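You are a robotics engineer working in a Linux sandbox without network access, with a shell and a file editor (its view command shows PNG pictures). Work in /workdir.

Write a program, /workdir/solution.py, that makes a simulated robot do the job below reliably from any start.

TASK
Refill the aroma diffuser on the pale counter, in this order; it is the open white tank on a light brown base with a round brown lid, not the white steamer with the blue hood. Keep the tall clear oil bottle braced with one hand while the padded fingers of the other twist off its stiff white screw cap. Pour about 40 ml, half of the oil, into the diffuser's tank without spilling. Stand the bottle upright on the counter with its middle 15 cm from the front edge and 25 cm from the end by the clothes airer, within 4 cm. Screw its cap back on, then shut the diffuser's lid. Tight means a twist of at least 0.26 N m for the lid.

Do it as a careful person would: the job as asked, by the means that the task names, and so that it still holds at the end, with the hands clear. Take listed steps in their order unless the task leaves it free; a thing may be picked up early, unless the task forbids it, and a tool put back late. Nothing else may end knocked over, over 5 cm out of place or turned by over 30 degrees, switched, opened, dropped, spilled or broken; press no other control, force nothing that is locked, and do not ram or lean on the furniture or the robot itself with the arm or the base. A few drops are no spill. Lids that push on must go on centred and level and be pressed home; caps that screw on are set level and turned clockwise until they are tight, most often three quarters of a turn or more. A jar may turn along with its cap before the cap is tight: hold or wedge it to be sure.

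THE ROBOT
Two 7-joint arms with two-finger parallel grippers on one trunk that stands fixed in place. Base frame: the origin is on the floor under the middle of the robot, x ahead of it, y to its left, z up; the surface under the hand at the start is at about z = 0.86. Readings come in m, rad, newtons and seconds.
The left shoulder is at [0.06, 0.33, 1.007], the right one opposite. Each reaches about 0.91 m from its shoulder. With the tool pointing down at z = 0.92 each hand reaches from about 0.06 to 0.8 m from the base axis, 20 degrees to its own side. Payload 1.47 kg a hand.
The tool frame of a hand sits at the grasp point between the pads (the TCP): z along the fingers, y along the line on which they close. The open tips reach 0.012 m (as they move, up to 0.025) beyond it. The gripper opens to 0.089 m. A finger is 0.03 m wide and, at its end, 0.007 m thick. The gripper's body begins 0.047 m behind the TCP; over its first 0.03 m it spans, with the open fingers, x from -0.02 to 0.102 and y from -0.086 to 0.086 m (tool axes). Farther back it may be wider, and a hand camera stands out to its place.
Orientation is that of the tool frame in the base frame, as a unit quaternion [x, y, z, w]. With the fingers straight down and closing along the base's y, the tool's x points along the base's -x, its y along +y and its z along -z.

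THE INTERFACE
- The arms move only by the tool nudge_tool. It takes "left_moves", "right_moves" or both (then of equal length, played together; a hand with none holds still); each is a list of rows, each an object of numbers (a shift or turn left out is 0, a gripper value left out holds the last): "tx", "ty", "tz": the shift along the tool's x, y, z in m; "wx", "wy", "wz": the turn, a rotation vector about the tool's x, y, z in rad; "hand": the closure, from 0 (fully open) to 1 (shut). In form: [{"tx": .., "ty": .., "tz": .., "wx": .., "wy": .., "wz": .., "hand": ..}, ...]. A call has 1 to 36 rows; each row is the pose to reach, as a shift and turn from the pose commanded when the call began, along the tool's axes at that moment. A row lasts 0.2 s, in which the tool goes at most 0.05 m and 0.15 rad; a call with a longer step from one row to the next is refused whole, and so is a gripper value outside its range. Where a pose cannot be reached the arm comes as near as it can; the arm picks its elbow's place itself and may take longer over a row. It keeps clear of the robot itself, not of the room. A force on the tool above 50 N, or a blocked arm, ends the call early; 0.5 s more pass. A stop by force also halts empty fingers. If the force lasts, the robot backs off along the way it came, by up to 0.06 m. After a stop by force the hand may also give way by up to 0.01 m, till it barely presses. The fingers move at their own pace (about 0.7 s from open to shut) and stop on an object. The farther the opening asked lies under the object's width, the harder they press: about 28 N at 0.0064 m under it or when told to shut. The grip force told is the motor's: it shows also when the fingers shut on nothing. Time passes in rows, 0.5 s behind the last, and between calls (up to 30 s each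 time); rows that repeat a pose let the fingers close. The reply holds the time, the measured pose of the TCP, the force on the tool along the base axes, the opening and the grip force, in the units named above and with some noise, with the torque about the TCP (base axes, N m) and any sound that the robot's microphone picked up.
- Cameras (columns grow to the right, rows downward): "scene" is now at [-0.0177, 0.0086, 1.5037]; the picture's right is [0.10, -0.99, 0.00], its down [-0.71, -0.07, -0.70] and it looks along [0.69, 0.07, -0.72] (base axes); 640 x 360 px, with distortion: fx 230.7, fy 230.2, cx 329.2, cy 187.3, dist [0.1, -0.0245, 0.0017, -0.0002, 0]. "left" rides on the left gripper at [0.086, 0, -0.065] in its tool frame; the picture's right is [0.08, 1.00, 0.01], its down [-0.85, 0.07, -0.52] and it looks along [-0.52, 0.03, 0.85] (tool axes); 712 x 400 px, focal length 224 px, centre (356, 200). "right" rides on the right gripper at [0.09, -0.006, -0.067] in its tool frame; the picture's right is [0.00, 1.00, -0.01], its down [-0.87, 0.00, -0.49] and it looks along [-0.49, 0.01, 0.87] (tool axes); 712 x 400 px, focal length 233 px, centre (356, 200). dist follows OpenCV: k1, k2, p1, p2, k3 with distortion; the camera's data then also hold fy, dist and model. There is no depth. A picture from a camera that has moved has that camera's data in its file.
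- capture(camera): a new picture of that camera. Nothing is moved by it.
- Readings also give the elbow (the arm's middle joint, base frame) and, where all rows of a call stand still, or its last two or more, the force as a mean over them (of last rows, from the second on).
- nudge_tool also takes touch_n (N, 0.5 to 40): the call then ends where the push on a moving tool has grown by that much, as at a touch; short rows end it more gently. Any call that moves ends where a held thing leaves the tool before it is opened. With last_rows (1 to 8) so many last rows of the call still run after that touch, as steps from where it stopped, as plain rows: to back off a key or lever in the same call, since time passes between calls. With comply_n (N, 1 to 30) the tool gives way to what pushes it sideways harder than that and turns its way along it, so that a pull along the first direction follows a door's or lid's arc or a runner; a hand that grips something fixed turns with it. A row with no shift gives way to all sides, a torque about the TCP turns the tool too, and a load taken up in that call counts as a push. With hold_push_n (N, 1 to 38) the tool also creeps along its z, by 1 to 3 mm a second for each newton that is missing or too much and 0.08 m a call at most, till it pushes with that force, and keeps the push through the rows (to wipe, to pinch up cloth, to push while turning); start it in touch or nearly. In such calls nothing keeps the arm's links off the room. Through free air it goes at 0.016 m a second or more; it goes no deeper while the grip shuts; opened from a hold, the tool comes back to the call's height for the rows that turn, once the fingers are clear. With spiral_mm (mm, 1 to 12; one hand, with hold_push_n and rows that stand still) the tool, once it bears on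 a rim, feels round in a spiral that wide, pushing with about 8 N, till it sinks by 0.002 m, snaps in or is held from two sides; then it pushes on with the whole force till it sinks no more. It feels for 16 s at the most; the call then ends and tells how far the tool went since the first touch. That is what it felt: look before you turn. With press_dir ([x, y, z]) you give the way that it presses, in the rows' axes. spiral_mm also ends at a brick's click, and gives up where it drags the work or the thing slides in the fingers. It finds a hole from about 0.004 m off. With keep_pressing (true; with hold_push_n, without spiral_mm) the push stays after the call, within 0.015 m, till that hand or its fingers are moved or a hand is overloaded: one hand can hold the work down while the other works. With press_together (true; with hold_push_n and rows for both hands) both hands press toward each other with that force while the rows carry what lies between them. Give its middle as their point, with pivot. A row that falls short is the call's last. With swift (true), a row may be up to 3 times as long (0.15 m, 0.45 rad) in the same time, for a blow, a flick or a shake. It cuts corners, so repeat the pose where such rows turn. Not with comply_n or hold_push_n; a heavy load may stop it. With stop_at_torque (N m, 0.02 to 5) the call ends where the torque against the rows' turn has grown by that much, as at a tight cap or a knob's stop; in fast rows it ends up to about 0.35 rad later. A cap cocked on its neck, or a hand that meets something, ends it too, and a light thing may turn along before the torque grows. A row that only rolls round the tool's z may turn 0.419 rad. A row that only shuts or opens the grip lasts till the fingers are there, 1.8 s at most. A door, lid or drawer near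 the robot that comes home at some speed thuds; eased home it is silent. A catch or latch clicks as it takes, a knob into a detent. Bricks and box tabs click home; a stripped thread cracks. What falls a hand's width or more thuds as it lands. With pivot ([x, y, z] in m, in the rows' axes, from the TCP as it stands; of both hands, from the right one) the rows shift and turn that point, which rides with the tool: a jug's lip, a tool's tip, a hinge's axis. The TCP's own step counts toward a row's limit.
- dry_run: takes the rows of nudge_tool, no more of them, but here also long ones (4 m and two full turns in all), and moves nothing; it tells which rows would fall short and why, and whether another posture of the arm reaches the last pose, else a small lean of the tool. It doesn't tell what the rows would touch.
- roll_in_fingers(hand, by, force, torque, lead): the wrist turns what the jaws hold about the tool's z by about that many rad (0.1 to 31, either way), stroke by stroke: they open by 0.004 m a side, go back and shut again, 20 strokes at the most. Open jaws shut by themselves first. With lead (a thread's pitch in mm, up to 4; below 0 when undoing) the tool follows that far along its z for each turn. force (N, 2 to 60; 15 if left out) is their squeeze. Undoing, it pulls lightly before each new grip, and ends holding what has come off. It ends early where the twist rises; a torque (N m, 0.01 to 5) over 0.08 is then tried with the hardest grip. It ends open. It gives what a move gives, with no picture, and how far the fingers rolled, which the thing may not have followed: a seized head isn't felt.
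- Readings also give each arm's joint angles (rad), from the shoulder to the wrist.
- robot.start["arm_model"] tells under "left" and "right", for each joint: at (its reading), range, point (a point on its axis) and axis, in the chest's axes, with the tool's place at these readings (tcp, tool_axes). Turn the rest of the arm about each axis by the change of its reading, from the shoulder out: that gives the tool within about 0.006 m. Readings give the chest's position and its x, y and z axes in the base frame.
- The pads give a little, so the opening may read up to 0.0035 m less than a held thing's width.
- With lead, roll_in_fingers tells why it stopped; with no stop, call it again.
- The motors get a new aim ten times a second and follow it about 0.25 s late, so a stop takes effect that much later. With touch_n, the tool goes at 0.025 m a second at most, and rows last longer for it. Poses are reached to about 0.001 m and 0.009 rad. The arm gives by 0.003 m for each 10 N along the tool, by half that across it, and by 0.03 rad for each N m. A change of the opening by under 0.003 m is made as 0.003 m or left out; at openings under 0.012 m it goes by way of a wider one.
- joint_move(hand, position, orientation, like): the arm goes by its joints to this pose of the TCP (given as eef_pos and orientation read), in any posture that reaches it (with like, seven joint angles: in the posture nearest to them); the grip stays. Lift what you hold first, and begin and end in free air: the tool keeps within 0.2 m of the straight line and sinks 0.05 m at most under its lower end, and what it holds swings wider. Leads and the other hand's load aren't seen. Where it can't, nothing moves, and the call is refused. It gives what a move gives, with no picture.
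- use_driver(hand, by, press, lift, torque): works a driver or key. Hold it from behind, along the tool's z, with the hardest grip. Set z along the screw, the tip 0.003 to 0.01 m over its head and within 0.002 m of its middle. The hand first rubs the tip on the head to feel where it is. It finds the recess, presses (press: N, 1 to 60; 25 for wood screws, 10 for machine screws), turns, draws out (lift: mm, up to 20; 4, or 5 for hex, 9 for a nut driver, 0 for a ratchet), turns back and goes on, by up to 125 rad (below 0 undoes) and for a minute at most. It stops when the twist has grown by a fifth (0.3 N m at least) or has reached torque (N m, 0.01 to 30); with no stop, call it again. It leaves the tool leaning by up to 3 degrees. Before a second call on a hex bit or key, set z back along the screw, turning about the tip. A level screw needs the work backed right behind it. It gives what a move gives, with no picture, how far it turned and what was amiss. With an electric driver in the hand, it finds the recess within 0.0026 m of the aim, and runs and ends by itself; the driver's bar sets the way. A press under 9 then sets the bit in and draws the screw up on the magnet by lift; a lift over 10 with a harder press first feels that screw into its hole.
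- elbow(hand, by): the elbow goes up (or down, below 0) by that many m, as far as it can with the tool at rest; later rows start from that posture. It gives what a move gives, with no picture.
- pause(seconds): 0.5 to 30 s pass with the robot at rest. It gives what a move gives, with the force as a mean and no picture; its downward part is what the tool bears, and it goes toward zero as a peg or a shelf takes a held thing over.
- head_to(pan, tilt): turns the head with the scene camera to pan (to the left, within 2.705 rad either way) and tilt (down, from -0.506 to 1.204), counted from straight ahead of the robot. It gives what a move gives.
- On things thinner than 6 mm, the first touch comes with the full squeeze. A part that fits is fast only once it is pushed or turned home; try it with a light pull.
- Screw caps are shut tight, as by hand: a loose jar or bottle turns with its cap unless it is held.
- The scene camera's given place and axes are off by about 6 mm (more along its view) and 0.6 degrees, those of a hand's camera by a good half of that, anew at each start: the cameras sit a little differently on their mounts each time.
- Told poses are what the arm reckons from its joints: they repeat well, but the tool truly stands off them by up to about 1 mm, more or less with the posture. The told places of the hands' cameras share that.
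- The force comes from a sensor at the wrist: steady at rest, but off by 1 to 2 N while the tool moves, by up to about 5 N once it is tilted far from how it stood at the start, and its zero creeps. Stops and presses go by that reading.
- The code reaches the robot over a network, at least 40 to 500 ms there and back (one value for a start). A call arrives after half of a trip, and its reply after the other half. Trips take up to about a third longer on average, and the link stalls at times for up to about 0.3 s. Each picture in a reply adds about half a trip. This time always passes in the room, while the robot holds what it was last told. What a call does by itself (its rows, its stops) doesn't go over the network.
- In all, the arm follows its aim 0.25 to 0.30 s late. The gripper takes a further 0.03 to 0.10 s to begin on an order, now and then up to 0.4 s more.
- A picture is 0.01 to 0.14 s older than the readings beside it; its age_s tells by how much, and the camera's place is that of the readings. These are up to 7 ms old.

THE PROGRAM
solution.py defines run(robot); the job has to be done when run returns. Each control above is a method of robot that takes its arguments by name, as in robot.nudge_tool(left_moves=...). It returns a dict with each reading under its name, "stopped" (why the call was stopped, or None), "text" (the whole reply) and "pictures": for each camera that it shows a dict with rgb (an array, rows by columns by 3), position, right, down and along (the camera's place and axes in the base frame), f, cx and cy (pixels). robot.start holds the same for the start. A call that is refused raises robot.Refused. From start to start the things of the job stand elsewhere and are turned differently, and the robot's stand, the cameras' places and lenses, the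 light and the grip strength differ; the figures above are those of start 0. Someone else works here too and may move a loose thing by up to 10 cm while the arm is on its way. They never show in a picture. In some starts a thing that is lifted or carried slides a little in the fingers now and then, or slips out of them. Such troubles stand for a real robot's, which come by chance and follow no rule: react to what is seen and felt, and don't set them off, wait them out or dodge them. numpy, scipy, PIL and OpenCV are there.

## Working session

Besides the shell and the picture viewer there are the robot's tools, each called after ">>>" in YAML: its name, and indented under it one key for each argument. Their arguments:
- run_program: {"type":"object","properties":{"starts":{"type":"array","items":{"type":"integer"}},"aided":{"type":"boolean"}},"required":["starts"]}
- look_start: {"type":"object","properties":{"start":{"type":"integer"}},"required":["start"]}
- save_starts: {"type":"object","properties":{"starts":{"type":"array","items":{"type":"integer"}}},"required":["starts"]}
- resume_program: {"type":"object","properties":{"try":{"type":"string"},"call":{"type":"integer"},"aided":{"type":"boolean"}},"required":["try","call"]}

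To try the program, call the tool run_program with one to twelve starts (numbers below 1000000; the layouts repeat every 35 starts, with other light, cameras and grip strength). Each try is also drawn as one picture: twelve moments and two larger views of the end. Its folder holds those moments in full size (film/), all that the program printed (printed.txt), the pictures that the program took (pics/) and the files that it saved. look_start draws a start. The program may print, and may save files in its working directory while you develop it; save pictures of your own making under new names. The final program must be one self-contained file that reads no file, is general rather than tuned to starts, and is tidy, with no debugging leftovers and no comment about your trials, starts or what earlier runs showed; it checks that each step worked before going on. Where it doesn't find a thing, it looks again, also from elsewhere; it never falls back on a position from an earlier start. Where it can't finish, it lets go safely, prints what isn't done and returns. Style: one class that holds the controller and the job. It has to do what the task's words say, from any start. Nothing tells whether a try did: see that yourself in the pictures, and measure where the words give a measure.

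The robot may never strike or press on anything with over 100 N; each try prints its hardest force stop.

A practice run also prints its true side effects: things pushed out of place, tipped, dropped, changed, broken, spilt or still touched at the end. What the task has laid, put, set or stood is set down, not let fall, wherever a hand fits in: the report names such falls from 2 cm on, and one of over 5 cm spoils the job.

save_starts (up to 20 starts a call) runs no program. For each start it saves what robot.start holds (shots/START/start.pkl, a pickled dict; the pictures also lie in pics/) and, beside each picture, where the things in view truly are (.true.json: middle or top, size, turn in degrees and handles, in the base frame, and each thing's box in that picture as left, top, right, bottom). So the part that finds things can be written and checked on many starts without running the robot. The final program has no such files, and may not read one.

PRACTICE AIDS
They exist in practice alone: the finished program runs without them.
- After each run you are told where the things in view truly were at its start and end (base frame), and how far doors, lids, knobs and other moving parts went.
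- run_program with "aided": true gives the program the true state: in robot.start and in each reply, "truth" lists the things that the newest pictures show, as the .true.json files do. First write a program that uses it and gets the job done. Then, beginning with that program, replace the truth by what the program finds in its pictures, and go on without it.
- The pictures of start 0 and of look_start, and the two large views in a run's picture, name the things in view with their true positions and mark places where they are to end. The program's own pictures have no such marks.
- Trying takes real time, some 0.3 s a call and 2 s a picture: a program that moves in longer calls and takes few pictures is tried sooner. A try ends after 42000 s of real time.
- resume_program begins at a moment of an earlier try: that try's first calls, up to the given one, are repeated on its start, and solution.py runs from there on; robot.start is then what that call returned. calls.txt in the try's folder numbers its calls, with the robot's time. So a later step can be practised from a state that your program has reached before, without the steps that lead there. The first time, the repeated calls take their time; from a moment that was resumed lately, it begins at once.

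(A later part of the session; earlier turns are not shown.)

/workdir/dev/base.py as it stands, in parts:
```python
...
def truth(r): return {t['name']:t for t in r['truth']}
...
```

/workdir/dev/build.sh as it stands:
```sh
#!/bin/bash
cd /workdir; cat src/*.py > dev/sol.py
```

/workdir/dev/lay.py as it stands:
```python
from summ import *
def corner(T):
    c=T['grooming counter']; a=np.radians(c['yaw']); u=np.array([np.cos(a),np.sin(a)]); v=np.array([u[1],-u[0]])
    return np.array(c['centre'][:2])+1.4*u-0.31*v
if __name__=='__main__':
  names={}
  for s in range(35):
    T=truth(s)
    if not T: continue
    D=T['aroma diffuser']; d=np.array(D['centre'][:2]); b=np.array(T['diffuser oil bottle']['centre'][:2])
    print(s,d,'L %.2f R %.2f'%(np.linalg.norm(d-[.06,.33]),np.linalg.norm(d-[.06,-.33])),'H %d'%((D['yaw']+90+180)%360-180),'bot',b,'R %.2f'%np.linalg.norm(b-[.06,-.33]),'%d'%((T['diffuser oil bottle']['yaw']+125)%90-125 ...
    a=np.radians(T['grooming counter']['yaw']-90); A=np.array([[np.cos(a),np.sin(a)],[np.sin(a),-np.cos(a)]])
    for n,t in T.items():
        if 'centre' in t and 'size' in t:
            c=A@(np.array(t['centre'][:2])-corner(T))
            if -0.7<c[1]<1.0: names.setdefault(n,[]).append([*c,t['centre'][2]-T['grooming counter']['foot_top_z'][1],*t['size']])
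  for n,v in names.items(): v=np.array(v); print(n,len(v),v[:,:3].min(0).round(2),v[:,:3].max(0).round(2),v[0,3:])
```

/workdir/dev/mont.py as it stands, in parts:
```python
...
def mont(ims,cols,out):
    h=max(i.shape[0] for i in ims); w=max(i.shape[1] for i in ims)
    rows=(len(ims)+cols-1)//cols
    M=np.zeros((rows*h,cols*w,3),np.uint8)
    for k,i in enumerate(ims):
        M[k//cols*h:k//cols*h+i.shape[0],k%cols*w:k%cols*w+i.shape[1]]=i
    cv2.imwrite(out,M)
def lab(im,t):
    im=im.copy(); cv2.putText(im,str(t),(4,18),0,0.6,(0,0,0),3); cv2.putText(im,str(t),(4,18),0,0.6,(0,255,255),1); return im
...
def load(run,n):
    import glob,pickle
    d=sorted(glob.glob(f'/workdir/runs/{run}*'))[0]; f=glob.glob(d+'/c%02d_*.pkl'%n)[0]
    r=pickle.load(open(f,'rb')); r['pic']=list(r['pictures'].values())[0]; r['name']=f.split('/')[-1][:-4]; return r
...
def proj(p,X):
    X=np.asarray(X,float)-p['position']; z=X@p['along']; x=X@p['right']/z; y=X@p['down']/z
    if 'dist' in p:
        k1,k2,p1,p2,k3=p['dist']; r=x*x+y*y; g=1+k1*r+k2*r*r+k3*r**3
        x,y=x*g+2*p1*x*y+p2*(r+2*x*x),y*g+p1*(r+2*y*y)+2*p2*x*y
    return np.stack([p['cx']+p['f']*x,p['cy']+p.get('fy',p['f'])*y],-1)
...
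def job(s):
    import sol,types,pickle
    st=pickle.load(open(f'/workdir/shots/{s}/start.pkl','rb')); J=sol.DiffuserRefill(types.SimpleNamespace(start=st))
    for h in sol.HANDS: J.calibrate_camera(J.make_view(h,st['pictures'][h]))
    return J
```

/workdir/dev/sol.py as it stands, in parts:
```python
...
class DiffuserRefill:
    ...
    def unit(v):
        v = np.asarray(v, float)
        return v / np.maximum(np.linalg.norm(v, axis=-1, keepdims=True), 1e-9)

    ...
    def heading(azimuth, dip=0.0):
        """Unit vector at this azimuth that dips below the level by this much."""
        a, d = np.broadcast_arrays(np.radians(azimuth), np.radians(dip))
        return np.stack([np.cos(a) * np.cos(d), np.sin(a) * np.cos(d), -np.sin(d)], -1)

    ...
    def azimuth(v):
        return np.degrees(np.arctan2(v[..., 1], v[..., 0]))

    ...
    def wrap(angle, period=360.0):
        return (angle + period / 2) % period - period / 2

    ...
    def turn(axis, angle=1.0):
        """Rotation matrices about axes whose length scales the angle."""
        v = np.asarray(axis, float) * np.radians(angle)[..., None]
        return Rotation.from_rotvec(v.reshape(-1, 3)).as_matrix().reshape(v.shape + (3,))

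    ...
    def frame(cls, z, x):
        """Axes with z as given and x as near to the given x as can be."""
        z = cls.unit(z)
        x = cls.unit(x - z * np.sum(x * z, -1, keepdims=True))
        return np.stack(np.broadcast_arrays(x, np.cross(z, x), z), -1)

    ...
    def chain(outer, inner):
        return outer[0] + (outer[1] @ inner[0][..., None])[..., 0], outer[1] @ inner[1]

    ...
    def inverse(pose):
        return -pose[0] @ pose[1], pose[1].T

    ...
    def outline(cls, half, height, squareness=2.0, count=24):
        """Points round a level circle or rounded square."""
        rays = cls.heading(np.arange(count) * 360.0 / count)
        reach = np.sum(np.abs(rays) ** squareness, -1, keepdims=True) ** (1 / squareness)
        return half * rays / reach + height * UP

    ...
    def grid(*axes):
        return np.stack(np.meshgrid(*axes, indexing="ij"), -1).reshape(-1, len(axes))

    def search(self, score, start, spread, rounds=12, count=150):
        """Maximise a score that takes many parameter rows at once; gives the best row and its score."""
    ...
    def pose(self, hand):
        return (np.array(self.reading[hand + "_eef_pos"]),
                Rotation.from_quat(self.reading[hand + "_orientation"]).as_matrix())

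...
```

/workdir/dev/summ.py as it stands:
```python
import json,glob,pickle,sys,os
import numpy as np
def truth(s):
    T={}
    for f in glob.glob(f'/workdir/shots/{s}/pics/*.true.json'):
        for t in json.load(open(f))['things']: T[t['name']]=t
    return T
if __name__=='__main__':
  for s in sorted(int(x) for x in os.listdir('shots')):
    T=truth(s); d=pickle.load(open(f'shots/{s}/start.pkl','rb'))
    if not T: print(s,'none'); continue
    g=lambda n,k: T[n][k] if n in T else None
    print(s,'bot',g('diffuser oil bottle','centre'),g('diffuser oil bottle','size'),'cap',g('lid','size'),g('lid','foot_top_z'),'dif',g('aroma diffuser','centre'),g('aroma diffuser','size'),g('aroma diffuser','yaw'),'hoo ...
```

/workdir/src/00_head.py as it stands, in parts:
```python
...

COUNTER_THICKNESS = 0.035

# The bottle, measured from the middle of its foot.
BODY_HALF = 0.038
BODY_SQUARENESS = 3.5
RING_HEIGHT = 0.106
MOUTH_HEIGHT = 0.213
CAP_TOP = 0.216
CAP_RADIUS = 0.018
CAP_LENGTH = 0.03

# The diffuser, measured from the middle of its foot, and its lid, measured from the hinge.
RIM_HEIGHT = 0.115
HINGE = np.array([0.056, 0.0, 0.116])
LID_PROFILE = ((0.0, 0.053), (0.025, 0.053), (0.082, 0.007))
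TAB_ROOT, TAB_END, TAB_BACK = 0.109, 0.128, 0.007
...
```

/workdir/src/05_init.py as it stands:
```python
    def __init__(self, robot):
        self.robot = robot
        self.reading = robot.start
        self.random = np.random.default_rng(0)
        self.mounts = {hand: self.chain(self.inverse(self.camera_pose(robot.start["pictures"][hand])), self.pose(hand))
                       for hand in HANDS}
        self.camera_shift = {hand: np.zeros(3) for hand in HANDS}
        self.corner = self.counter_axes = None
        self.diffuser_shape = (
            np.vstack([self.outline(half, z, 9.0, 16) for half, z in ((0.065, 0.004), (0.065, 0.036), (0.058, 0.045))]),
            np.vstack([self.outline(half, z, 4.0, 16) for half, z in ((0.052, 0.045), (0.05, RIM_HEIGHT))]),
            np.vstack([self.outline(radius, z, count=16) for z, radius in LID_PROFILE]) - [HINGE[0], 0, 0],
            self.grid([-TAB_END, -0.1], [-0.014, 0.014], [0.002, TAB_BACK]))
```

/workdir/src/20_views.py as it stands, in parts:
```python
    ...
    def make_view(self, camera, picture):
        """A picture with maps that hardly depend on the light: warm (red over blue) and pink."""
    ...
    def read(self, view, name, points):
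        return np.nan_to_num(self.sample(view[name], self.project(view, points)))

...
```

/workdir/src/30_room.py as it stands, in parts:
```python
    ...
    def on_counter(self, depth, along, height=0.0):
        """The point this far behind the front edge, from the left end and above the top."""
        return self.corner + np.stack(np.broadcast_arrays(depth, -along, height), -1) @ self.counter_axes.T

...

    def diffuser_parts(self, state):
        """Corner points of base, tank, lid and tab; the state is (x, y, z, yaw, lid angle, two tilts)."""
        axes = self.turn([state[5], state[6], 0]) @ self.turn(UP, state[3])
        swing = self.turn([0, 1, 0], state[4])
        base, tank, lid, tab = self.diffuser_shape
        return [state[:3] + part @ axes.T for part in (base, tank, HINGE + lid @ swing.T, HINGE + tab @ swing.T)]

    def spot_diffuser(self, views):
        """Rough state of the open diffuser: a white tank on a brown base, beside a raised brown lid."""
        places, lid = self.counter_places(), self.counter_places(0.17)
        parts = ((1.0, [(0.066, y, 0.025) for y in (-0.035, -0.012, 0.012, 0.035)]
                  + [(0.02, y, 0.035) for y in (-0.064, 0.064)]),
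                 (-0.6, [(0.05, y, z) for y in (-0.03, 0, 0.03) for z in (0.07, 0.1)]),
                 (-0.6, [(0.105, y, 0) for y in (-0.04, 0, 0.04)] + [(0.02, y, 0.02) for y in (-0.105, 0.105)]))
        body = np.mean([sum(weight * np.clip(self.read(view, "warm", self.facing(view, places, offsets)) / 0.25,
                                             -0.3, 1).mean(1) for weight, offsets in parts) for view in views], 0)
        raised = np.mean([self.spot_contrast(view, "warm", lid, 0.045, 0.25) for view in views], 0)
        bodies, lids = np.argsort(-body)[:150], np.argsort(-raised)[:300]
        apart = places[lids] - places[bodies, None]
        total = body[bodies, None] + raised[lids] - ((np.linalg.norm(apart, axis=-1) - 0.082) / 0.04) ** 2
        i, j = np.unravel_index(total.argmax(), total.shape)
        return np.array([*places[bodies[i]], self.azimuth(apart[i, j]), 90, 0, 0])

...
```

```bash
cd /workdir && cat > src/40_arm.py <<'E'
    # ------------------------------------------------------------------ what the arms can reach

    def arm_frames(self, hand, joints):
        """Tool poses, joint points and joint axes for rows of joint angles."""
        model, chest = self.robot.start["arm_model"][hand], np.array(self.robot.start["chest position"])
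        axes, shift, points, lines = np.tile(np.eye(3), (len(joints), 1, 1)), chest, [], []
        for point, axis, angles in zip(model["point"], self.unit(model["axis"]), (joints - model["at"]).T):
            points.append(axes @ point + shift)
            lines.append(axes @ axis)
            cross, angles = np.cross(np.eye(3), axis), angles[:, None, None]
            axes = axes @ (np.eye(3) + np.sin(angles) * cross + (1 - np.cos(angles)) * (cross @ cross))
            shift = points[-1] - axes @ point
        tool = axes @ model["tcp"] + shift, axes @ np.transpose(model["tool_axes"])
        return tool, np.stack(points, 1), np.stack(lines, 1)

    def trace_arm(self, hand, paths):
        """Follow paths (path, step) from the present posture: joint points, and the reach to spare in m."""
        low, high = np.transpose(self.robot.start["arm_model"][hand]["range"])
        joints = np.tile(self.reading[hand + "_joint angles"], (len(paths[0]), 1))
        traced, spare, self.dbg = [], [], []
        for position, axes in zip(paths[0].swapaxes(0, 1), paths[1].swapaxes(0, 1)):
            for _ in range(4):
                tool, points, lines = self.arm_frames(hand, joints)
                error = np.c_[position - tool[0], 0.125 * np.cross(tool[1], axes, axis=1).sum(2)]
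                rates = np.concatenate([np.cross(lines, tool[0][:, None] - points), 0.25 * lines], 2)
                step = (rates @ np.linalg.solve(rates.swapaxes(1, 2) @ rates + 2e-4 * np.eye(6), error[..., None]))[..., 0]
                joints = np.clip(joints + step / np.maximum(1, 3 * np.abs(step).max(1, keepdims=True)), low, high)
            traced.append(points)
            self.dbg.append(joints)
            stretch = np.linalg.norm(points[:, 4] - points[:, 0], axis=1)
            spare.append(np.min([0.2 * np.minimum(joints - low, high - joints).min(1), ARM_SPAN - stretch,
                                 0.06 - 10 * np.linalg.norm(error, axis=1)], 0))
        return np.stack(traced, 1), np.stack(spare, 1)

E
python - <<'E'
p='/workdir/src/00_head.py'; s=open(p).read()
s=s.replace('COUNTER_THICKNESS','ARM_SPAN = 0.655\n\nCOUNTER_THICKNESS')
open(p,'w').write(s)
E
dev/build.sh; grep -h ' q ' runs/004_start0/printed.txt runs/005_start0/printed.txt runs/003_start0/printed.txt | grep left | sed 's/ F .* q / q /' | cut -c1-120; cat > dev/k2.py <<'E'
from mont import *; from lay import *
np.set_printoptions(precision=2,suppress=True,linewidth=200)
UP=np.array([0,0,1.])
J=job(0); q=np.zeros((50,7)); q[:,3]=np.linspace(0,1,50); _,P,_=J.arm_frames('left',q); d=np.linalg.norm(P[:,4]-P[:,0],axis=1); print(d.max(),q[d.argmax(),3],d[::7])
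for s in(0,2,26):
    J=job(s); T=truth(s); b=np.array(T['diffuser oil bottle']['centre'])-[0,0,.0185]
    A=np.arange(-135,-10,15.); p0,R0=J.pose('left'); t=np.linspace(0,1,9)[1:]
    az=-180+(A[:,None]+180)*np.r_[t,1,1,1]; dip=90*(1-np.r_[t,1,1,1])+0*az
    R=J.frame(J.heading(az,dip),J.heading(az,dip-90)); pre=b-0.075*J.heading(A)
    P=np.concatenate([p0+(pre+0.12*UP-p0)[:,None]*t[:,None],(pre+0.06*UP)[:,None],pre[:,None],0*pre[:,None]+b],1)
    pts,sp=J.trace_arm('left',(P,R))
    for i,a in enumerate(A): print(s,a,'%.3f'%sp[i].min(),J.dbg[-1][i],'elb',pts[i,-1,3],'wr',pts[i,-2,4],pts[i,-1,4,2].round(2))
E
cd dev; python k2.py
```

```text
 7.5 left [0.3498, -0.026, 1.045] q [1.822, -0.778, -0.899, 2.848, -2.777, 0.96, 2.314] None
 10.9 left [0.4393, -0.1062, 0.9448] q [2.801, -0.525, -1.918, 2.492, -3.046, 1.164, 2.609] None
 200.5 left [0.5599, -0.0725, 1.0723] q [2.489, -1.944, -1.339, 2.129, -2.787, 0.648, 2.855] None
 21.9 left [0.2966, 0.0356, 1.0601] q [1.457, -1.173, -0.696, 3.068, -2.686, 0.698, 2.121] None
 23.3 left [0.3548, -0.021, 0.9796] q [1.913, -0.593, -1.112, 2.894, -3.053, 1.082, 2.571] None
 24.6 left [0.3543, -0.0211, 0.9207] q [2.142, -0.122, -1.23, 2.897, -3.011, 1.304, 2.991] None
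 26.1 left [0.3898, -0.0565, 0.9205] q [2.859, -0.222, -1.986, 2.73, -3.063, 1.267, 2.915] None
0.6488435016737738 0.4081632653061224 [0.64 0.64 0.65 0.65 0.65 0.64 0.63 0.62]
0 -135.0 0.047 [ 0.44  0.83 -0.05  1.46  1.34  1.87 -2.33] elb [0.29 0.22 1.17] wr [0.63 0.16 1.  ] 1.0
0 -120.0 0.060 [ 0.47  0.64 -0.08  1.79  1.51  1.68 -2.43] elb [0.25 0.24 1.21] wr [0.56 0.2  1.  ] 1.0
0 -105.0 0.060 [ 0.52  0.47 -0.1   2.05  1.74  1.51 -2.53] elb [0.22 0.24 1.24] wr [0.48 0.22 1.01] 1.01
0 -90.0 0.060 [ 0.61  0.34 -0.11  2.26  2.03  1.34 -2.64] elb [0.18 0.25 1.27] wr [0.4  0.22 1.01] 1.01
0 -75.0 0.054 [ 0.68  0.24 -0.07  2.4   2.38  1.2  -2.79] elb [0.16 0.26 1.28] wr [0.33 0.2  1.02] 1.02
0 -60.0 0.010 [ 0.61  0.18  0.14  2.46  2.8   1.09 -3.  ] elb [0.14 0.27 1.29] wr [0.27 0.17 1.02] 1.02
0 -45.0 -0.655 [ 0.18  0.2   0.7   2.49  3.05  1.06 -3.05] elb [0.15 0.28 1.29] wr [0.21 0.13 1.02] 1.03
0 -30.0 -1.077 [-0.68 -1.86  1.68  2.2   3.05  0.28 -1.25] elb [-0.12  0.11  0.92] wr [ 0.12 -0.01  0.95] 0.93
0 -15.0 -0.323 [-0.79 -1.73  1.68  1.95  3.05 -0.13 -1.29] elb [-0.11  0.09  0.95] wr [ 0.11 -0.09  0.93] 0.93
2 -135.0 0.042 [ 0.44  0.88 -0.52  1.43  1.33  2.33 -2.48] elb [0.3  0.25 1.16] wr [0.67 0.33 1.01] 1.02
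2 -120.0 0.060 [ 0.48  0.7  -0.55  1.76  1.41  2.13 -2.51] elb [0.27 0.25 1.2 ] wr [0.6  0.37 1.02] 1.02
2 -105.0 0.060 [ 0.53  0.52 -0.57  2.04  1.53  1.93 -2.54] elb [0.23 0.26 1.24] wr [0.52 0.39 1.02] 1.02
2 -90.0 0.060 [ 0.61  0.35 -0.61  2.3   1.7   1.72 -2.57] elb [0.19 0.27 1.27] wr [0.44 0.39 1.02] 1.02
2 -75.0 0.060 [ 0.74  0.18 -0.65  2.51  1.93  1.49 -2.64] elb [0.15 0.29 1.29] wr [0.36 0.37 1.02] 1.02
2 -60.0 0.054 [ 0.82  0.02 -0.61  2.66  2.26  1.27 -2.78] elb [0.11 0.32 1.3 ] wr [0.3  0.33 1.03] 1.03
2 -45.0 -0.029 [ 0.56 -0.07 -0.18  2.74  2.7   1.14 -2.96] elb [0.09 0.32 1.3 ] wr [0.24 0.29 1.03] 1.03
2 -30.0 -0.659 [-0.15 -0.13  0.75  2.77  3.05  1.09 -3.05] elb [0.06 0.29 1.3 ] wr [0.19 0.22 1.03] 1.03
2 -15.0 -0.488 [-0.68 -1.86  1.77  2.52  3.05  0.35 -1.2 ] elb [-0.12  0.11  0.92] wr [0.15 0.08 0.95] 0.93
26 -135.0 0.012 [ 0.42  1.05  0.19  1.09  1.29  1.72 -2.12] elb [0.31 0.21 1.11] wr [0.64 0.08 0.99] 1.0
26 -120.0 0.030 [ 0.46  0.79  0.1   1.51  1.52  1.52 -2.29] elb [0.28 0.22 1.18] wr [0.57 0.12 1.01] 1.01
26 -105.0 0.039 [ 0.52  0.61  0.06  1.79  1.78  1.34 -2.43] elb [0.24 0.22 1.22] wr [0.5  0.13 1.02] 1.02
26 -90.0 0.045 [ 0.62  0.48  0.04  1.99  2.1   1.17 -2.59] elb [0.21 0.22 1.24] wr [0.42 0.13 1.02] 1.02
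26 -75.0 0.047 [ 0.7   0.39  0.05  2.11  2.47  1.03 -2.78] elb [0.18 0.22 1.26] wr [0.35 0.11 1.03] 1.03
26 -60.0 0.000 [ 0.7   0.36  0.16  2.16  2.9   0.94 -3.05] elb [0.17 0.23 1.26] wr [0.29 0.08 1.03] 1.03
26 -45.0 -0.868 [ 0.62  0.35  0.35  2.18  3.05  0.93 -3.05] elb [0.17 0.23 1.26] wr [0.25 0.05 1.04] 1.04
26 -30.0 -1.674 [-0.91 -1.65  1.62  1.85  3.05  0.16 -1.7 ] elb [-0.08  0.07  1.  ] wr [ 0.16 -0.06  1.01] 0.97
26 -15.0 -0.731 [-1.05 -1.68  1.63  1.5   3.05 -0.32 -1.37] elb [-0.04  0.05  0.97] wr [ 0.13 -0.18  0.94] 0.94
```

```bash
cd /workdir && cat >> src/40_arm.py <<'E'
    def room_distance(self, points, things, lid=True):
        """Distance of points from the furniture, the diffuser and upright things (place, radius, height)."""
        def outside(*gaps):
            gaps = np.array(gaps)
            return np.linalg.norm(np.maximum(gaps, 0), axis=0) + np.minimum(gaps.max(0), 0)

        depth, left, height = np.moveaxis((points - self.corner) @ self.counter_axes, -1, 0)
        gaps = [height, WALL_DEPTH - depth, outside(SHELF[0] - depth, -left - SHELF[1], SHELF[2] - height),
                outside(AIRER_GAP - left, -depth), np.linalg.norm(points[..., :2], axis=-1) - TRUNK_RADIUS]
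        gaps += [outside(np.linalg.norm((points - place)[..., :2], axis=-1) - radius, height - top)
                 for place, radius, top in things]
        body, hood = self.diffuser_poses(self.diffuser)
        local = self.place(self.inverse(body), points)
        for half, top, squareness in ((0.065, 0.046, 8), (0.051, RIM_HEIGHT, 4)):
            gaps.append(outside(np.linalg.norm(local[..., :2], squareness, -1) - half, local[..., 2] - top))
        if lid:
            x, y, z = np.moveaxis(self.place(self.inverse(hood), points), -1, 0)
            gaps.append(outside(np.hypot(x + HINGE[0], y) - np.interp(z, *zip(*LID_PROFILE)), -z, z - LID_PROFILE[-1][0]))
            gaps.append(outside(np.abs(x + TAB_ROOT) - (TAB_END - TAB_ROOT), np.abs(y) - 0.014, np.abs(z) - TAB_BACK))
        return np.min(gaps, 0)

    def rate_paths(self, hand, paths, balls, things, lid=True):
        """The least room, in m, that each path leaves to the arm and to balls (x, y, z, radius) on the tool."""
        points, spare = self.trace_arm(hand, paths)
        centres = np.concatenate([paths[0][:, :, None] + balls[:, :3] @ paths[1].swapaxes(2, 3), points[:, :, 6:],
                                  np.linspace(points[:, :, 4], points[:, :, 3], 5, axis=2)], 2)
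        radii = np.r_[balls[:, 3], 0.045, np.linspace(0.055, 0.075, 5)]
        return np.minimum((self.room_distance(centres, things, lid) - radii).min(2), spare).min(1)

E
python - <<'E'
p='/workdir/src/00_head.py'; s=open(p).read()
s=s.replace('ARM_SPAN = 0.655\n','''# Balls (x, y, z, radius) that hold a gripper with its camera, and its open fingers.
HAND_BALLS = np.array([(0, 0.022, -0.082, 0.034), (0, -0.022, -0.082, 0.034), (0, 0, -0.12, 0.042),
                       (0.045, 0, -0.085, 0.028), (0.082, 0, -0.075, 0.03)])
OPEN_HAND_BALLS = np.vstack([HAND_BALLS] + [[(0, 0.046 * s, 0, 0.016), (0, 0.055 * s, -0.028, 0.018),
                                             (0, 0.064 * s, -0.055, 0.022)] for s in (-1, 1)])
ARM_SPAN = 0.66
TRUNK_RADIUS = 0.15
''')
s=s.replace('''COUNTER_THICKNESS = 0.035
''','''# The furniture, measured from the counter's front left corner.
COUNTER_THICKNESS = 0.035
WALL_DEPTH = 0.59
SHELF = (0.42, 0.37, 0.51)
AIRER_GAP = 0.2
GOAL = (0.15, 0.25)
''')
s=s.replace('''BODY_HALF = 0.038
BODY_SQUARENESS = 3.5
RING_HEIGHT = 0.106
''','''BODY_HALF = 0.0374
BODY_SQUARENESS = 3.15
RING_HEIGHT = 0.1085
BAND_HEIGHT = 0.0245
GRASP_HEIGHT = 0.085
BOTTLE_BALLS = np.array([(0, 0, z, radius) for z, radius in ((0.025, 0.045), (0.065, 0.044), (0.105, 0.044),
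                                                             (0.145, 0.03), (0.175, 0.021), (0.2, 0.02))])
''')
s=s.replace("LID_PROFILE = ((0.0, 0.053), (0.025, 0.053), (0.082, 0.007))","LID_PROFILE = ((0.0, 0.054), (0.022, 0.054), (0.082, 0.007))")
open(p,'w').write(s)
p='/workdir/src/30_room.py'; s=open(p).read()
a=s.index('    def diffuser_parts'); b=s.index('    def spot_diffuser')
s=s[:a]+'''    def diffuser_poses(self, state):
        """Poses of the diffuser's foot and its lid; the state is (x, y, z, yaw, lid angle, two tilts)."""
        body = state[:3], self.turn([state[5], state[6], 0]) @ self.turn(UP, state[3])
        return body, self.chain(body, (HINGE, self.turn([0, 1, 0], state[4])))

    def diffuser_parts(self, state):
        """Corner points of base, tank, lid and tab."""
        body, lid = self.diffuser_poses(state)
        return [self.place(pose, part) for pose, part in zip((body, body, lid, lid), self.diffuser_shape)]

'''+s[b:]
open(p,'w').write(s)
p='/workdir/src/05_init.py'; s=open(p).read()
s=s.replace("self.outline(half, z, 9.0, 16) for half, z in ((0.065, 0.004), (0.065, 0.036), (0.058, 0.045))","self.outline(half, z, 14.0, 16) for half, z in ((0.0645, 0.006), (0.0645, 0.038), (0.058, 0.046))").replace("((0.052, 0.045), (0.05, RIM_HEIGHT))","((0.05, 0.047), (0.05, RIM_HEIGHT))")
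open(p,'w').write(s)
E
cat > src/60_pour.py <<'E'
    # ------------------------------------------------------------------ pouring

    def pour_poses(self, plans, tilts):
        """Bottle poses (plan, step) with the mouth over the tank.

        A plan is (azimuth of the pour, the bottle's yaw from that, height of the mouth over the rim,
        its shift away from the lid, and how far the way there bows out along x, y and z).
        """
        toward, tilts = self.heading(plans[:, :1]), np.asarray(tilts, float)[None]
        axes = self.turn(np.cross(UP, toward), tilts) @ self.turn(UP, plans[:, :1] + plans[:, 1:2])
        rim = self.place(self.diffuser_poses(self.diffuser)[0], [-1, 0, 0] * plans[:, None, 3:4] + RIM_HEIGHT * UP)
        short = np.maximum(POUR_START - tilts, 0)[..., None] * 0.002
        mouth = rim + (plans[:, None, 2:3] + short) * UP - (0.012 + short) * toward
        return mouth - MOUTH_HEIGHT * axes[..., 2], axes

    def carry_poses(self, plans, bottle, steps=10):
        """Bottle poses (plan, step) from an upright pose to the tank, tilted but not yet pouring."""
        share = np.arange(1, steps + 1) / steps
        yaw = self.azimuth(bottle[1][:, 0])
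        axes = (self.turn(np.cross(UP, self.heading(plans[:, :1])), CARRY_TILT * share[None])
                @ self.turn(UP, yaw + (plans[:, :1] + plans[:, 1:2] - yaw) * share))
        grasp = GRASP_HEIGHT * UP, np.eye(3)
        first, last = self.chain(bottle, grasp)[0], self.chain(self.pour_poses(plans, [CARRY_TILT]), grasp)[0]
        way = first + (last - first) * share[:, None] + plans[:, None, 4:] * np.sin(np.pi * share)[:, None]
        return way - GRASP_HEIGHT * axes[..., 2], axes

    def plan_pour(self):
        """The plan, with a flat side of the bottle down, that leaves room and keeps the mouth low."""
        bottle = self.chain(self.pose("left"), self.held)

        def room(plans):
            poses = zip(self.carry_poses(plans, bottle), self.pour_poses(plans, [85, POUR_START, 108]))
            paths = self.chain([np.concatenate(parts, 1) for parts in poses], self.inverse(self.held))
            return self.rate_paths("left", paths, self.loaded_balls(), self.neighbours)

        def score(plans):
            plans[:, 2:4] = np.clip(plans[:, 2:4], [0.04, 0], [0.1, 0.012])
            return (np.minimum(room(plans), 0.025) - 0.25 * plans[:, 2] - 0.4 * plans[:, 3]
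                    - 0.01 * np.linalg.norm(plans[:, 4:], axis=1) - 2e-5 * np.abs(plans[:, 0] + plans[:, 1] + 80))

        found = []
        for side in (-90, 0, 90):
            plans = self.grid(np.arange(-170, 100, 10) - side, [side], [0.045, 0.08], [0.005], [-0.03], [0], [0.02, 0.1])
            found.append(self.search(score, plans[score(plans).argmax()], [8, 0, 0.01, 0.004, 0.04, 0.04, 0.03], 5, 64))
        self.found = found
        plan = max(found, key=lambda pair: pair[1])[0][None]
        return plan, room(plan)[0]

    def loaded_balls(self):
        return np.vstack([OPEN_HAND_BALLS, np.c_[self.place(self.held, BOTTLE_BALLS[:, :3]), BOTTLE_BALLS[:, 3]]])

E
python - <<'E'
p='/workdir/src/00_head.py'; s=open(p).read()
s=s.replace('''CAP_LENGTH = 0.03
''','''CAP_LENGTH = 0.03
CARRY_TILT, POUR_START = 72.0, 92.0
''')
open(p,'w').write(s)
E
dev/build.sh; cat >> dev/lay.py <<'E'
def truejob(s):
    from mont import job
    J=job(s); T=truth(s); z0=T['grooming counter']['foot_top_z'][1]; D=T['aroma diffuser']
    J.corner=np.r_[corner(T),z0]; J.counter_axes=J.turn([0,0,1],T['grooming counter']['yaw']-90)
    J.diffuser=np.array([*D['centre'][:2],z0,D['yaw']+90,T['aroma diffuser hood']['now'],0,0])
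    J.neighbours=[(J.on_counter(.37,.62),.085,.24),(J.on_counter(.48,.14),.035,.18)]
    return J,T
E
cat > dev/k3.py <<'E'
from mont import *; from lay import *; import time
np.set_printoptions(precision=2,suppress=True,linewidth=200)
UP=np.array([0,0,1.])
for s in range(35):
    if not truth(s): continue
    J,T=truejob(s); b=np.array(T['diffuser oil bottle']['centre'])+[0,0,.04]
    p0,R0=J.pose('left'); t=np.linspace(0,1,9)[1:]; az=-180+95*t; dip=90*(1-t)
    R=J.frame(J.heading(az,dip),J.heading(az,dip-90)); P=p0+(b-p0)*t[:,None]
    J.trace_arm('left',(P[None],R[None])); J.reading=dict(J.reading); J.reading['left_joint angles']=J.dbg[-1][0]
    J.pose=lambda h:(P[-1],R[-1]); J.held=(np.array([-.085,0,0]),np.array([[0,0,1.],[0,-1,0],[1,0,0]]))
    t0=time.time(); plan,room=J.plan_pour()
    print(s,'H%d'%J.wrap(J.diffuser[3]),'room %.0f'%(room*1e3),(plan[0]*[1,1,1e3,1e3,1e3,1e3,1e3]).round().astype(int),J.dbg[-1][0],[(int(p[0]),int(v*1e3)) for p,v in J.found])
print(time.time()-t0)
E
cd dev; python k3.py
```

```text
0 H-31 room 25 [-41   0  45   0 -10   1  11] [ 0.4   0.61  0.16  0.89 -0.16  1.95 -0.21] [(-13, 12), (-41, 12), (-61, 7)]
1 H8 room 25 [  7 -90  45   0 -11  44   8] [ 0.67  0.15 -0.18  2.14  2.02  1.14 -0.49] [(6, 13), (-42, 0), (-75, 11)]
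2 H27 room 25 [ 19 -90  45   0  -7   4   8] [ 0.62  0.03 -0.59  2.3   1.83  1.32 -0.47] [(18, 13), (-13, 10), (-42, 9)]
4 H-109 room 25 [ -20  -90   45    0 -108    0   61] [ 0.54  0.5  -0.89  1.87  1.42  2.29 -0.51] [(-20, 11), (-28, 11), (-58, 8)]
5 H22 room 25 [-68   0  45   0 -32   4  27] [ 0.57  0.69 -0.11  0.81 -0.14  1.88 -0.74] [(20, 13), (-68, 13), (-68, 9)]
6 H-110 room 21 [ -5 -90  42   5 -28  21  23] [ 0.27  0.39 -0.22  1.87  1.62  1.64 -0.36] [(-5, 7), (-27, -16), (-52, -4)]
7 H119 room -31 [ 27 -90  40   0   7  -2  69] [ 0.4   0.46  0.25  1.73  2.37  0.7  -0.74] [(27, -41), (-48, -591), (-94, -48)]
8 H118 room -3 [ 50 -90  40   0  -1 -12  26] [ 0.51  0.4   0.06  1.74  2.88  0.59 -1.06] [(49, -14), (-20, -434), (-91, -53)]
9 H-99 room 26 [-65  90  50   1 -63 -21 104] [ 0.71  0.86  0.07  1.34  1.3  -1.3  -2.8 ] [(-10, 7), (-26, -365), (-64, 8)]
10 H-87 room 25 [  9 -90  45   0 -52  39  19] [ 1.03  0.07 -0.96  2.31  1.77  1.46 -0.47] [(8, 12), (-27, 11), (-72, 10)]
11 H104 room 12 [-3  0 40  0 -4 78 43] [ 0.37  0.96  0.91  0.44 -0.52  2.12  0.77] [(35, -13), (-2, 0), (-43, -50)]
12 H17 room 25 [ 10 -90  45   0  -1  16  37] [ 0.59  0.03 -0.76  2.32  1.59  1.58 -0.46] [(10, 13), (0, 11), (-60, 10)]
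13 H2 room 25 [  5 -90  45   0  -1   3  25] [ 0.43  0.07 -0.06  2.28  1.91  1.25 -0.52] [(5, 13), (-72, 12), (-75, 9)]
14 H-48 room 26 [ 34 -90  46   0 -36  -2  72] [ 0.56  0.01 -0.15  2.33  2.4   0.92 -0.75] [(34, 12), (-45, 12), (-46, 9)]
15 H-30 room 25 [-35   0  45   0 -34  35   3] [ 0.47  0.69  0.24  0.8  -0.14  1.98  0.02] [(-8, 12), (-35, 12), (-73, 9)]
16 H11 room 26 [  7 -90  45   0   1   8  11] [ 0.47  0.14 -0.25  2.19  1.84  1.34 -0.47] [(7, 13), (-5, 10), (-59, 10)]
17 H-18 room 25 [ -6 -90  46   0   2  16 -12] [ 0.35  0.43 -0.38  1.83  1.63  1.75 -0.35] [(-5, 13), (-23, 4), (-69, 9)]
18 H161 room -41 [ 12 -90  40   0 -10   8  10] [ 0.97  0.25 -0.67  2.09  2.04  1.27 -0.44] [(12, -51), (-28, -102), (-50, -54)]
19 H-29 room 25 [-18 -90  45   0  -4   5  22] [ 0.54  0.48 -0.32  1.72  1.65  1.71 -0.3 ] [(-18, 12), (-35, -140), (-76, 9)]
20 H-106 room 25 [-17 -90  45   0 -13  39  22] [ 0.34  0.55 -0.15  1.64  1.59  1.67 -0.3 ] [(-16, 12), (-32, -248), (-75, 9)]
21 H144 room -42 [-10 -90  40   1  12 -40  42] [ 0.56  0.53 -0.51  1.73  1.74  1.77 -0.31] [(-9, -52), (-28, -218), (-67, -52)]
22 H27 room 25 [ 22 -90  45   0 -29   4  32] [ 1.   -0.01 -0.47  2.31  2.28  0.94 -0.66] [(22, 13), (-65, 13), (-68, 10)]
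24 H82 room 25 [ 36 -90  50   0 -22  11  41] [ 1.21  0.12 -0.73  2.19  2.51  0.86 -0.72] [(35, 11), (-11, 9), (-35, -21)]
26 H-87 room 25 [  5 -90  45   0  -2  -5   3] [ 0.33  0.52  0.05  1.63  1.82  1.16 -0.32] [(5, 13), (-21, -718), (-89, -44)]
27 H29 room 25 [ 19 -90  46   0  -6  15  12] [ 0.22  0.4   0.54  1.82  2.27  0.68 -0.75] [(18, 13), (-38, -463), (-70, 6)]
28 H-69 room 25 [ 12 -90  45   0  -3  19  28] [ 0.87  0.24 -0.66  2.11  1.97  1.35 -0.43] [(11, 13), (-29, 0), (-45, -1)]
29 H133 room -23 [ 47 -90  40   0 -20  63  22] [ 0.43  0.32  0.22  1.92  2.96  0.66 -1.18] [(47, -34), (-27, -113), (-75, -52)]
30 H89 room -18 [  7 -90  42   0 -36  -5  60] [ 0.49  0.63  0.19  1.47  1.95  0.87 -0.39] [(7, -29), (-50, -1007), (-104, -61)]
31 H-32 room 25 [-11 -90  47   0   2  -5  33] [ 0.37  0.33 -0.15  1.92  1.63  1.58 -0.35] [(-11, 12), (-36, 2), (-72, 9)]
32 H47 room 25 [ 36 -90  45   0 -17  -1 -11] [ 0.36  0.19  0.13  2.05  2.46  0.78 -0.76] [(35, 12), (-24, -101), (-50, 10)]
33 H-141 room 26 [ -65    0   46    0 -152  125   -4] [ 0.39  0.55  0.15  1.01 -0.26  1.84 -0.65] [(-33, 0), (-64, 11), (-82, -3)]
34 H-158 room -33 [-12 -90  41   4   5 -14  -7] [ 0.24  0.79 -0.39  1.29  1.7   1.91 -0.17] [(-11, -45), (-20, -476), (-84, -47)]
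0.550945520401001
```

```bash
cd /workdir && python - <<'E'
p='/workdir/src/60_pour.py'; s=open(p).read()
a=s.index('        yaw = self.azimuth(bottle'); b=s.index('        grasp = GRASP')
s=s[:a]+'''        yaw, tilts = self.azimuth(bottle[1][:, 0]), CARRY_TILT * np.sin(np.pi / 2 * share[None])
        yaws = yaw + (plans[:, :1] + plans[:, 1:2] - yaw) * share ** 2
        axes = self.turn(np.cross(UP, self.heading(yaws - plans[:, 1:2] * share ** 2)), tilts) @ self.turn(UP, yaws)
'''+s[b:]
a=s.index('        found = []'); b=s.index('        self.found')
s=s[:a]+'''        plans = self.grid(np.arange(-170, 100, 15), np.arange(-100, 101, 20), [0.045, 0.085], [0.005], [-0.05], [0], [0.04])
        plans[:, 0] -= plans[:, 1]
        found = [self.search(score, plan, [8, 10, 0.012, 0.004, 0.04, 0.04, 0.03], 7, 64)
                 for plan in plans[np.argsort(-score(plans))[:3]]]
'''+s[b:]
s=s.replace("- 2e-5 * np.abs(plans[:, 0] + plans[:, 1] + 80))","- 2e-5 * np.abs(plans[:, 0] + plans[:, 1] + 80)\n                    - 5e-5 * np.abs(self.wrap(plans[:, 1], 90)))")
open(p,'w').write(s)
E
dev/build.sh; cd dev; sed -i 's/for s in range(35):/for s in [int(a) for a in sys.argv[1:]] or range(35):/' k3.py; python k3.py 4 6 7 8 9 11 18 21 29 30 33 34
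```

```text
4 H-109 room 25 [-16 -89  45   0 -96  27  54] [ 0.46  0.35 -0.73  1.98  1.38  2.1  -0.48] [(-21, 11), (-19, 11), (-15, 12)]
6 H-110 room 25 [-18 -59  45   0 -64  38  30] [ 0.23  0.56 -0.2   1.29  1.05  1.82 -0.11] [(-38, 10), (-17, 11), (-11, 11)]
7 H119 room 11 [  8 -34 100   0 -85  59  35] [0.44 0.94 0.13 0.39 0.54 1.64 0.82] [(7, -17), (13, -27), (6, -17)]
8 H118 room 14 [ 43 -20  40   3 -61  39  69] [ 0.47  0.88 -0.05  0.59  0.45  1.45  1.25] [(42, -1), (43, 0), (37, -3)]
9 H-99 room 25 [-25 -74  46   0  -9  33   9] [ 0.31  0.96 -0.51  0.86  1.58  2.09 -0.03] [(-21, 11), (-25, 11), (-66, 9)]
11 H104 room 25 [ 15  -7  45   0 -35  47  69] [ 0.26  0.75  0.66  0.81 -0.1   1.74  1.07] [(15, 10), (15, 9), (13, 9)]
18 H161 room -4 [ -78    9   40    8 -133  101   95] [ 0.63  0.94 -0.62  0.44  0.14  1.83 -1.12] [(34, -31), (-79, -26), (-78, -19)]
21 H144 room 15 [ 48 -17  40   7 -79  25  48] [ 0.61  0.85 -0.1   0.64  0.43  1.41  1.43] [(46, -2), (50, -2), (48, -1)]
29 H133 room 19 [ 44 -13  40   2 -34 -10  75] [0.53 0.8  0.   0.73 0.36 1.48 1.33] [(43, 4), (38, 0), (41, 4)]
30 H89 room -5 [   4 -117   40    0  -32   67   54] [ 0.28  0.81  0.46  1.54  2.26  1.2  -0.83] [(-1, -17), (0, -18), (3, -17)]
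33 H-141 room 25 [ -47   -1   45    0 -135   78   69] [ 0.29  0.54  0.33  1.04 -0.22  1.9  -0.25] [(-54, 11), (-46, 11), (-40, 6)]
34 H-158 room 11 [-48  35 100   0 -61  32  40] [ 0.54  0.94 -0.02  0.36 -0.69  1.84 -0.6 ] [(-47, -17), (-45, -25), (75, -31)]
0.7956197261810303
```

```bash
cd /workdir/dev && rm -f ../view/a.jpg && python -c "
from mont import *; import sol
from lay import truejob
ims=[]
for s,run,n,nl,q in((2,'006_start2',9,7,[0.237, 0.182, -0.15, 2.487, 1.881, 1.445, -2.681]),(2,'006_start2',8,7,[0.237, 0.182, -0.15, 2.487, 1.881, 1.445, -2.681]),(0,'005',35,34,None),(0,'005',17,16,None)):
    J,T=truejob(s); r=load(run,n); c=list(r['pictures'])[0]; v=J.make_view(c,r['pic']); tool=J.make_view('left',load(run,nl)['pic'])['tool']
    B=np.c_[J.place(tool,sol.OPEN_HAND_BALLS[:,:3]),sol.OPEN_HAND_BALLS[:,3]]
    if q:
        P=J.arm_frames('left',np.array([q]))[1][0]; B=np.vstack([B,[*P[6],.045],np.c_[np.linspace(P[4],P[3],5),np.linspace(.055,.075,5)]])
    k=1.6 if c=='right' else 3.2
    im=cv2.resize(r['pic']['rgb'][:,:,::-1],None,fx=k,fy=k,interpolation=cv2.INTER_CUBIC)
    for b in B:
        F=J.frame(b[:3]-v['position'],np.array([0,0.1,1.])); u=proj(v,b[:3]+J.outline(b[3],0)@F.T)*k; cv2.polylines(im,[u.astype(np.int32)],True,(0,0,255),1)
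    u=proj(v,J.on_counter(np.array([.42,.42,.59]),np.array([0,.37,.37]),.51))*k; cv2.polylines(im,[u.astype(np.int32)],False,(0,255,0),1)
    u=(proj(v,J.place(tool,[0.03,0,-.12]))*k).astype(int); x=np.clip(u[0]-400,0,im.shape[1]-800); y=np.clip(u[1]-(450 if n==8 else 280),0,im.shape[0]-600)
    ims.append(lab(im[y:y+600,x:x+800],f'{s} {n}'))
mont(ims,2,'/workdir/view/a.jpg')
"
```

```text
(no output)
```

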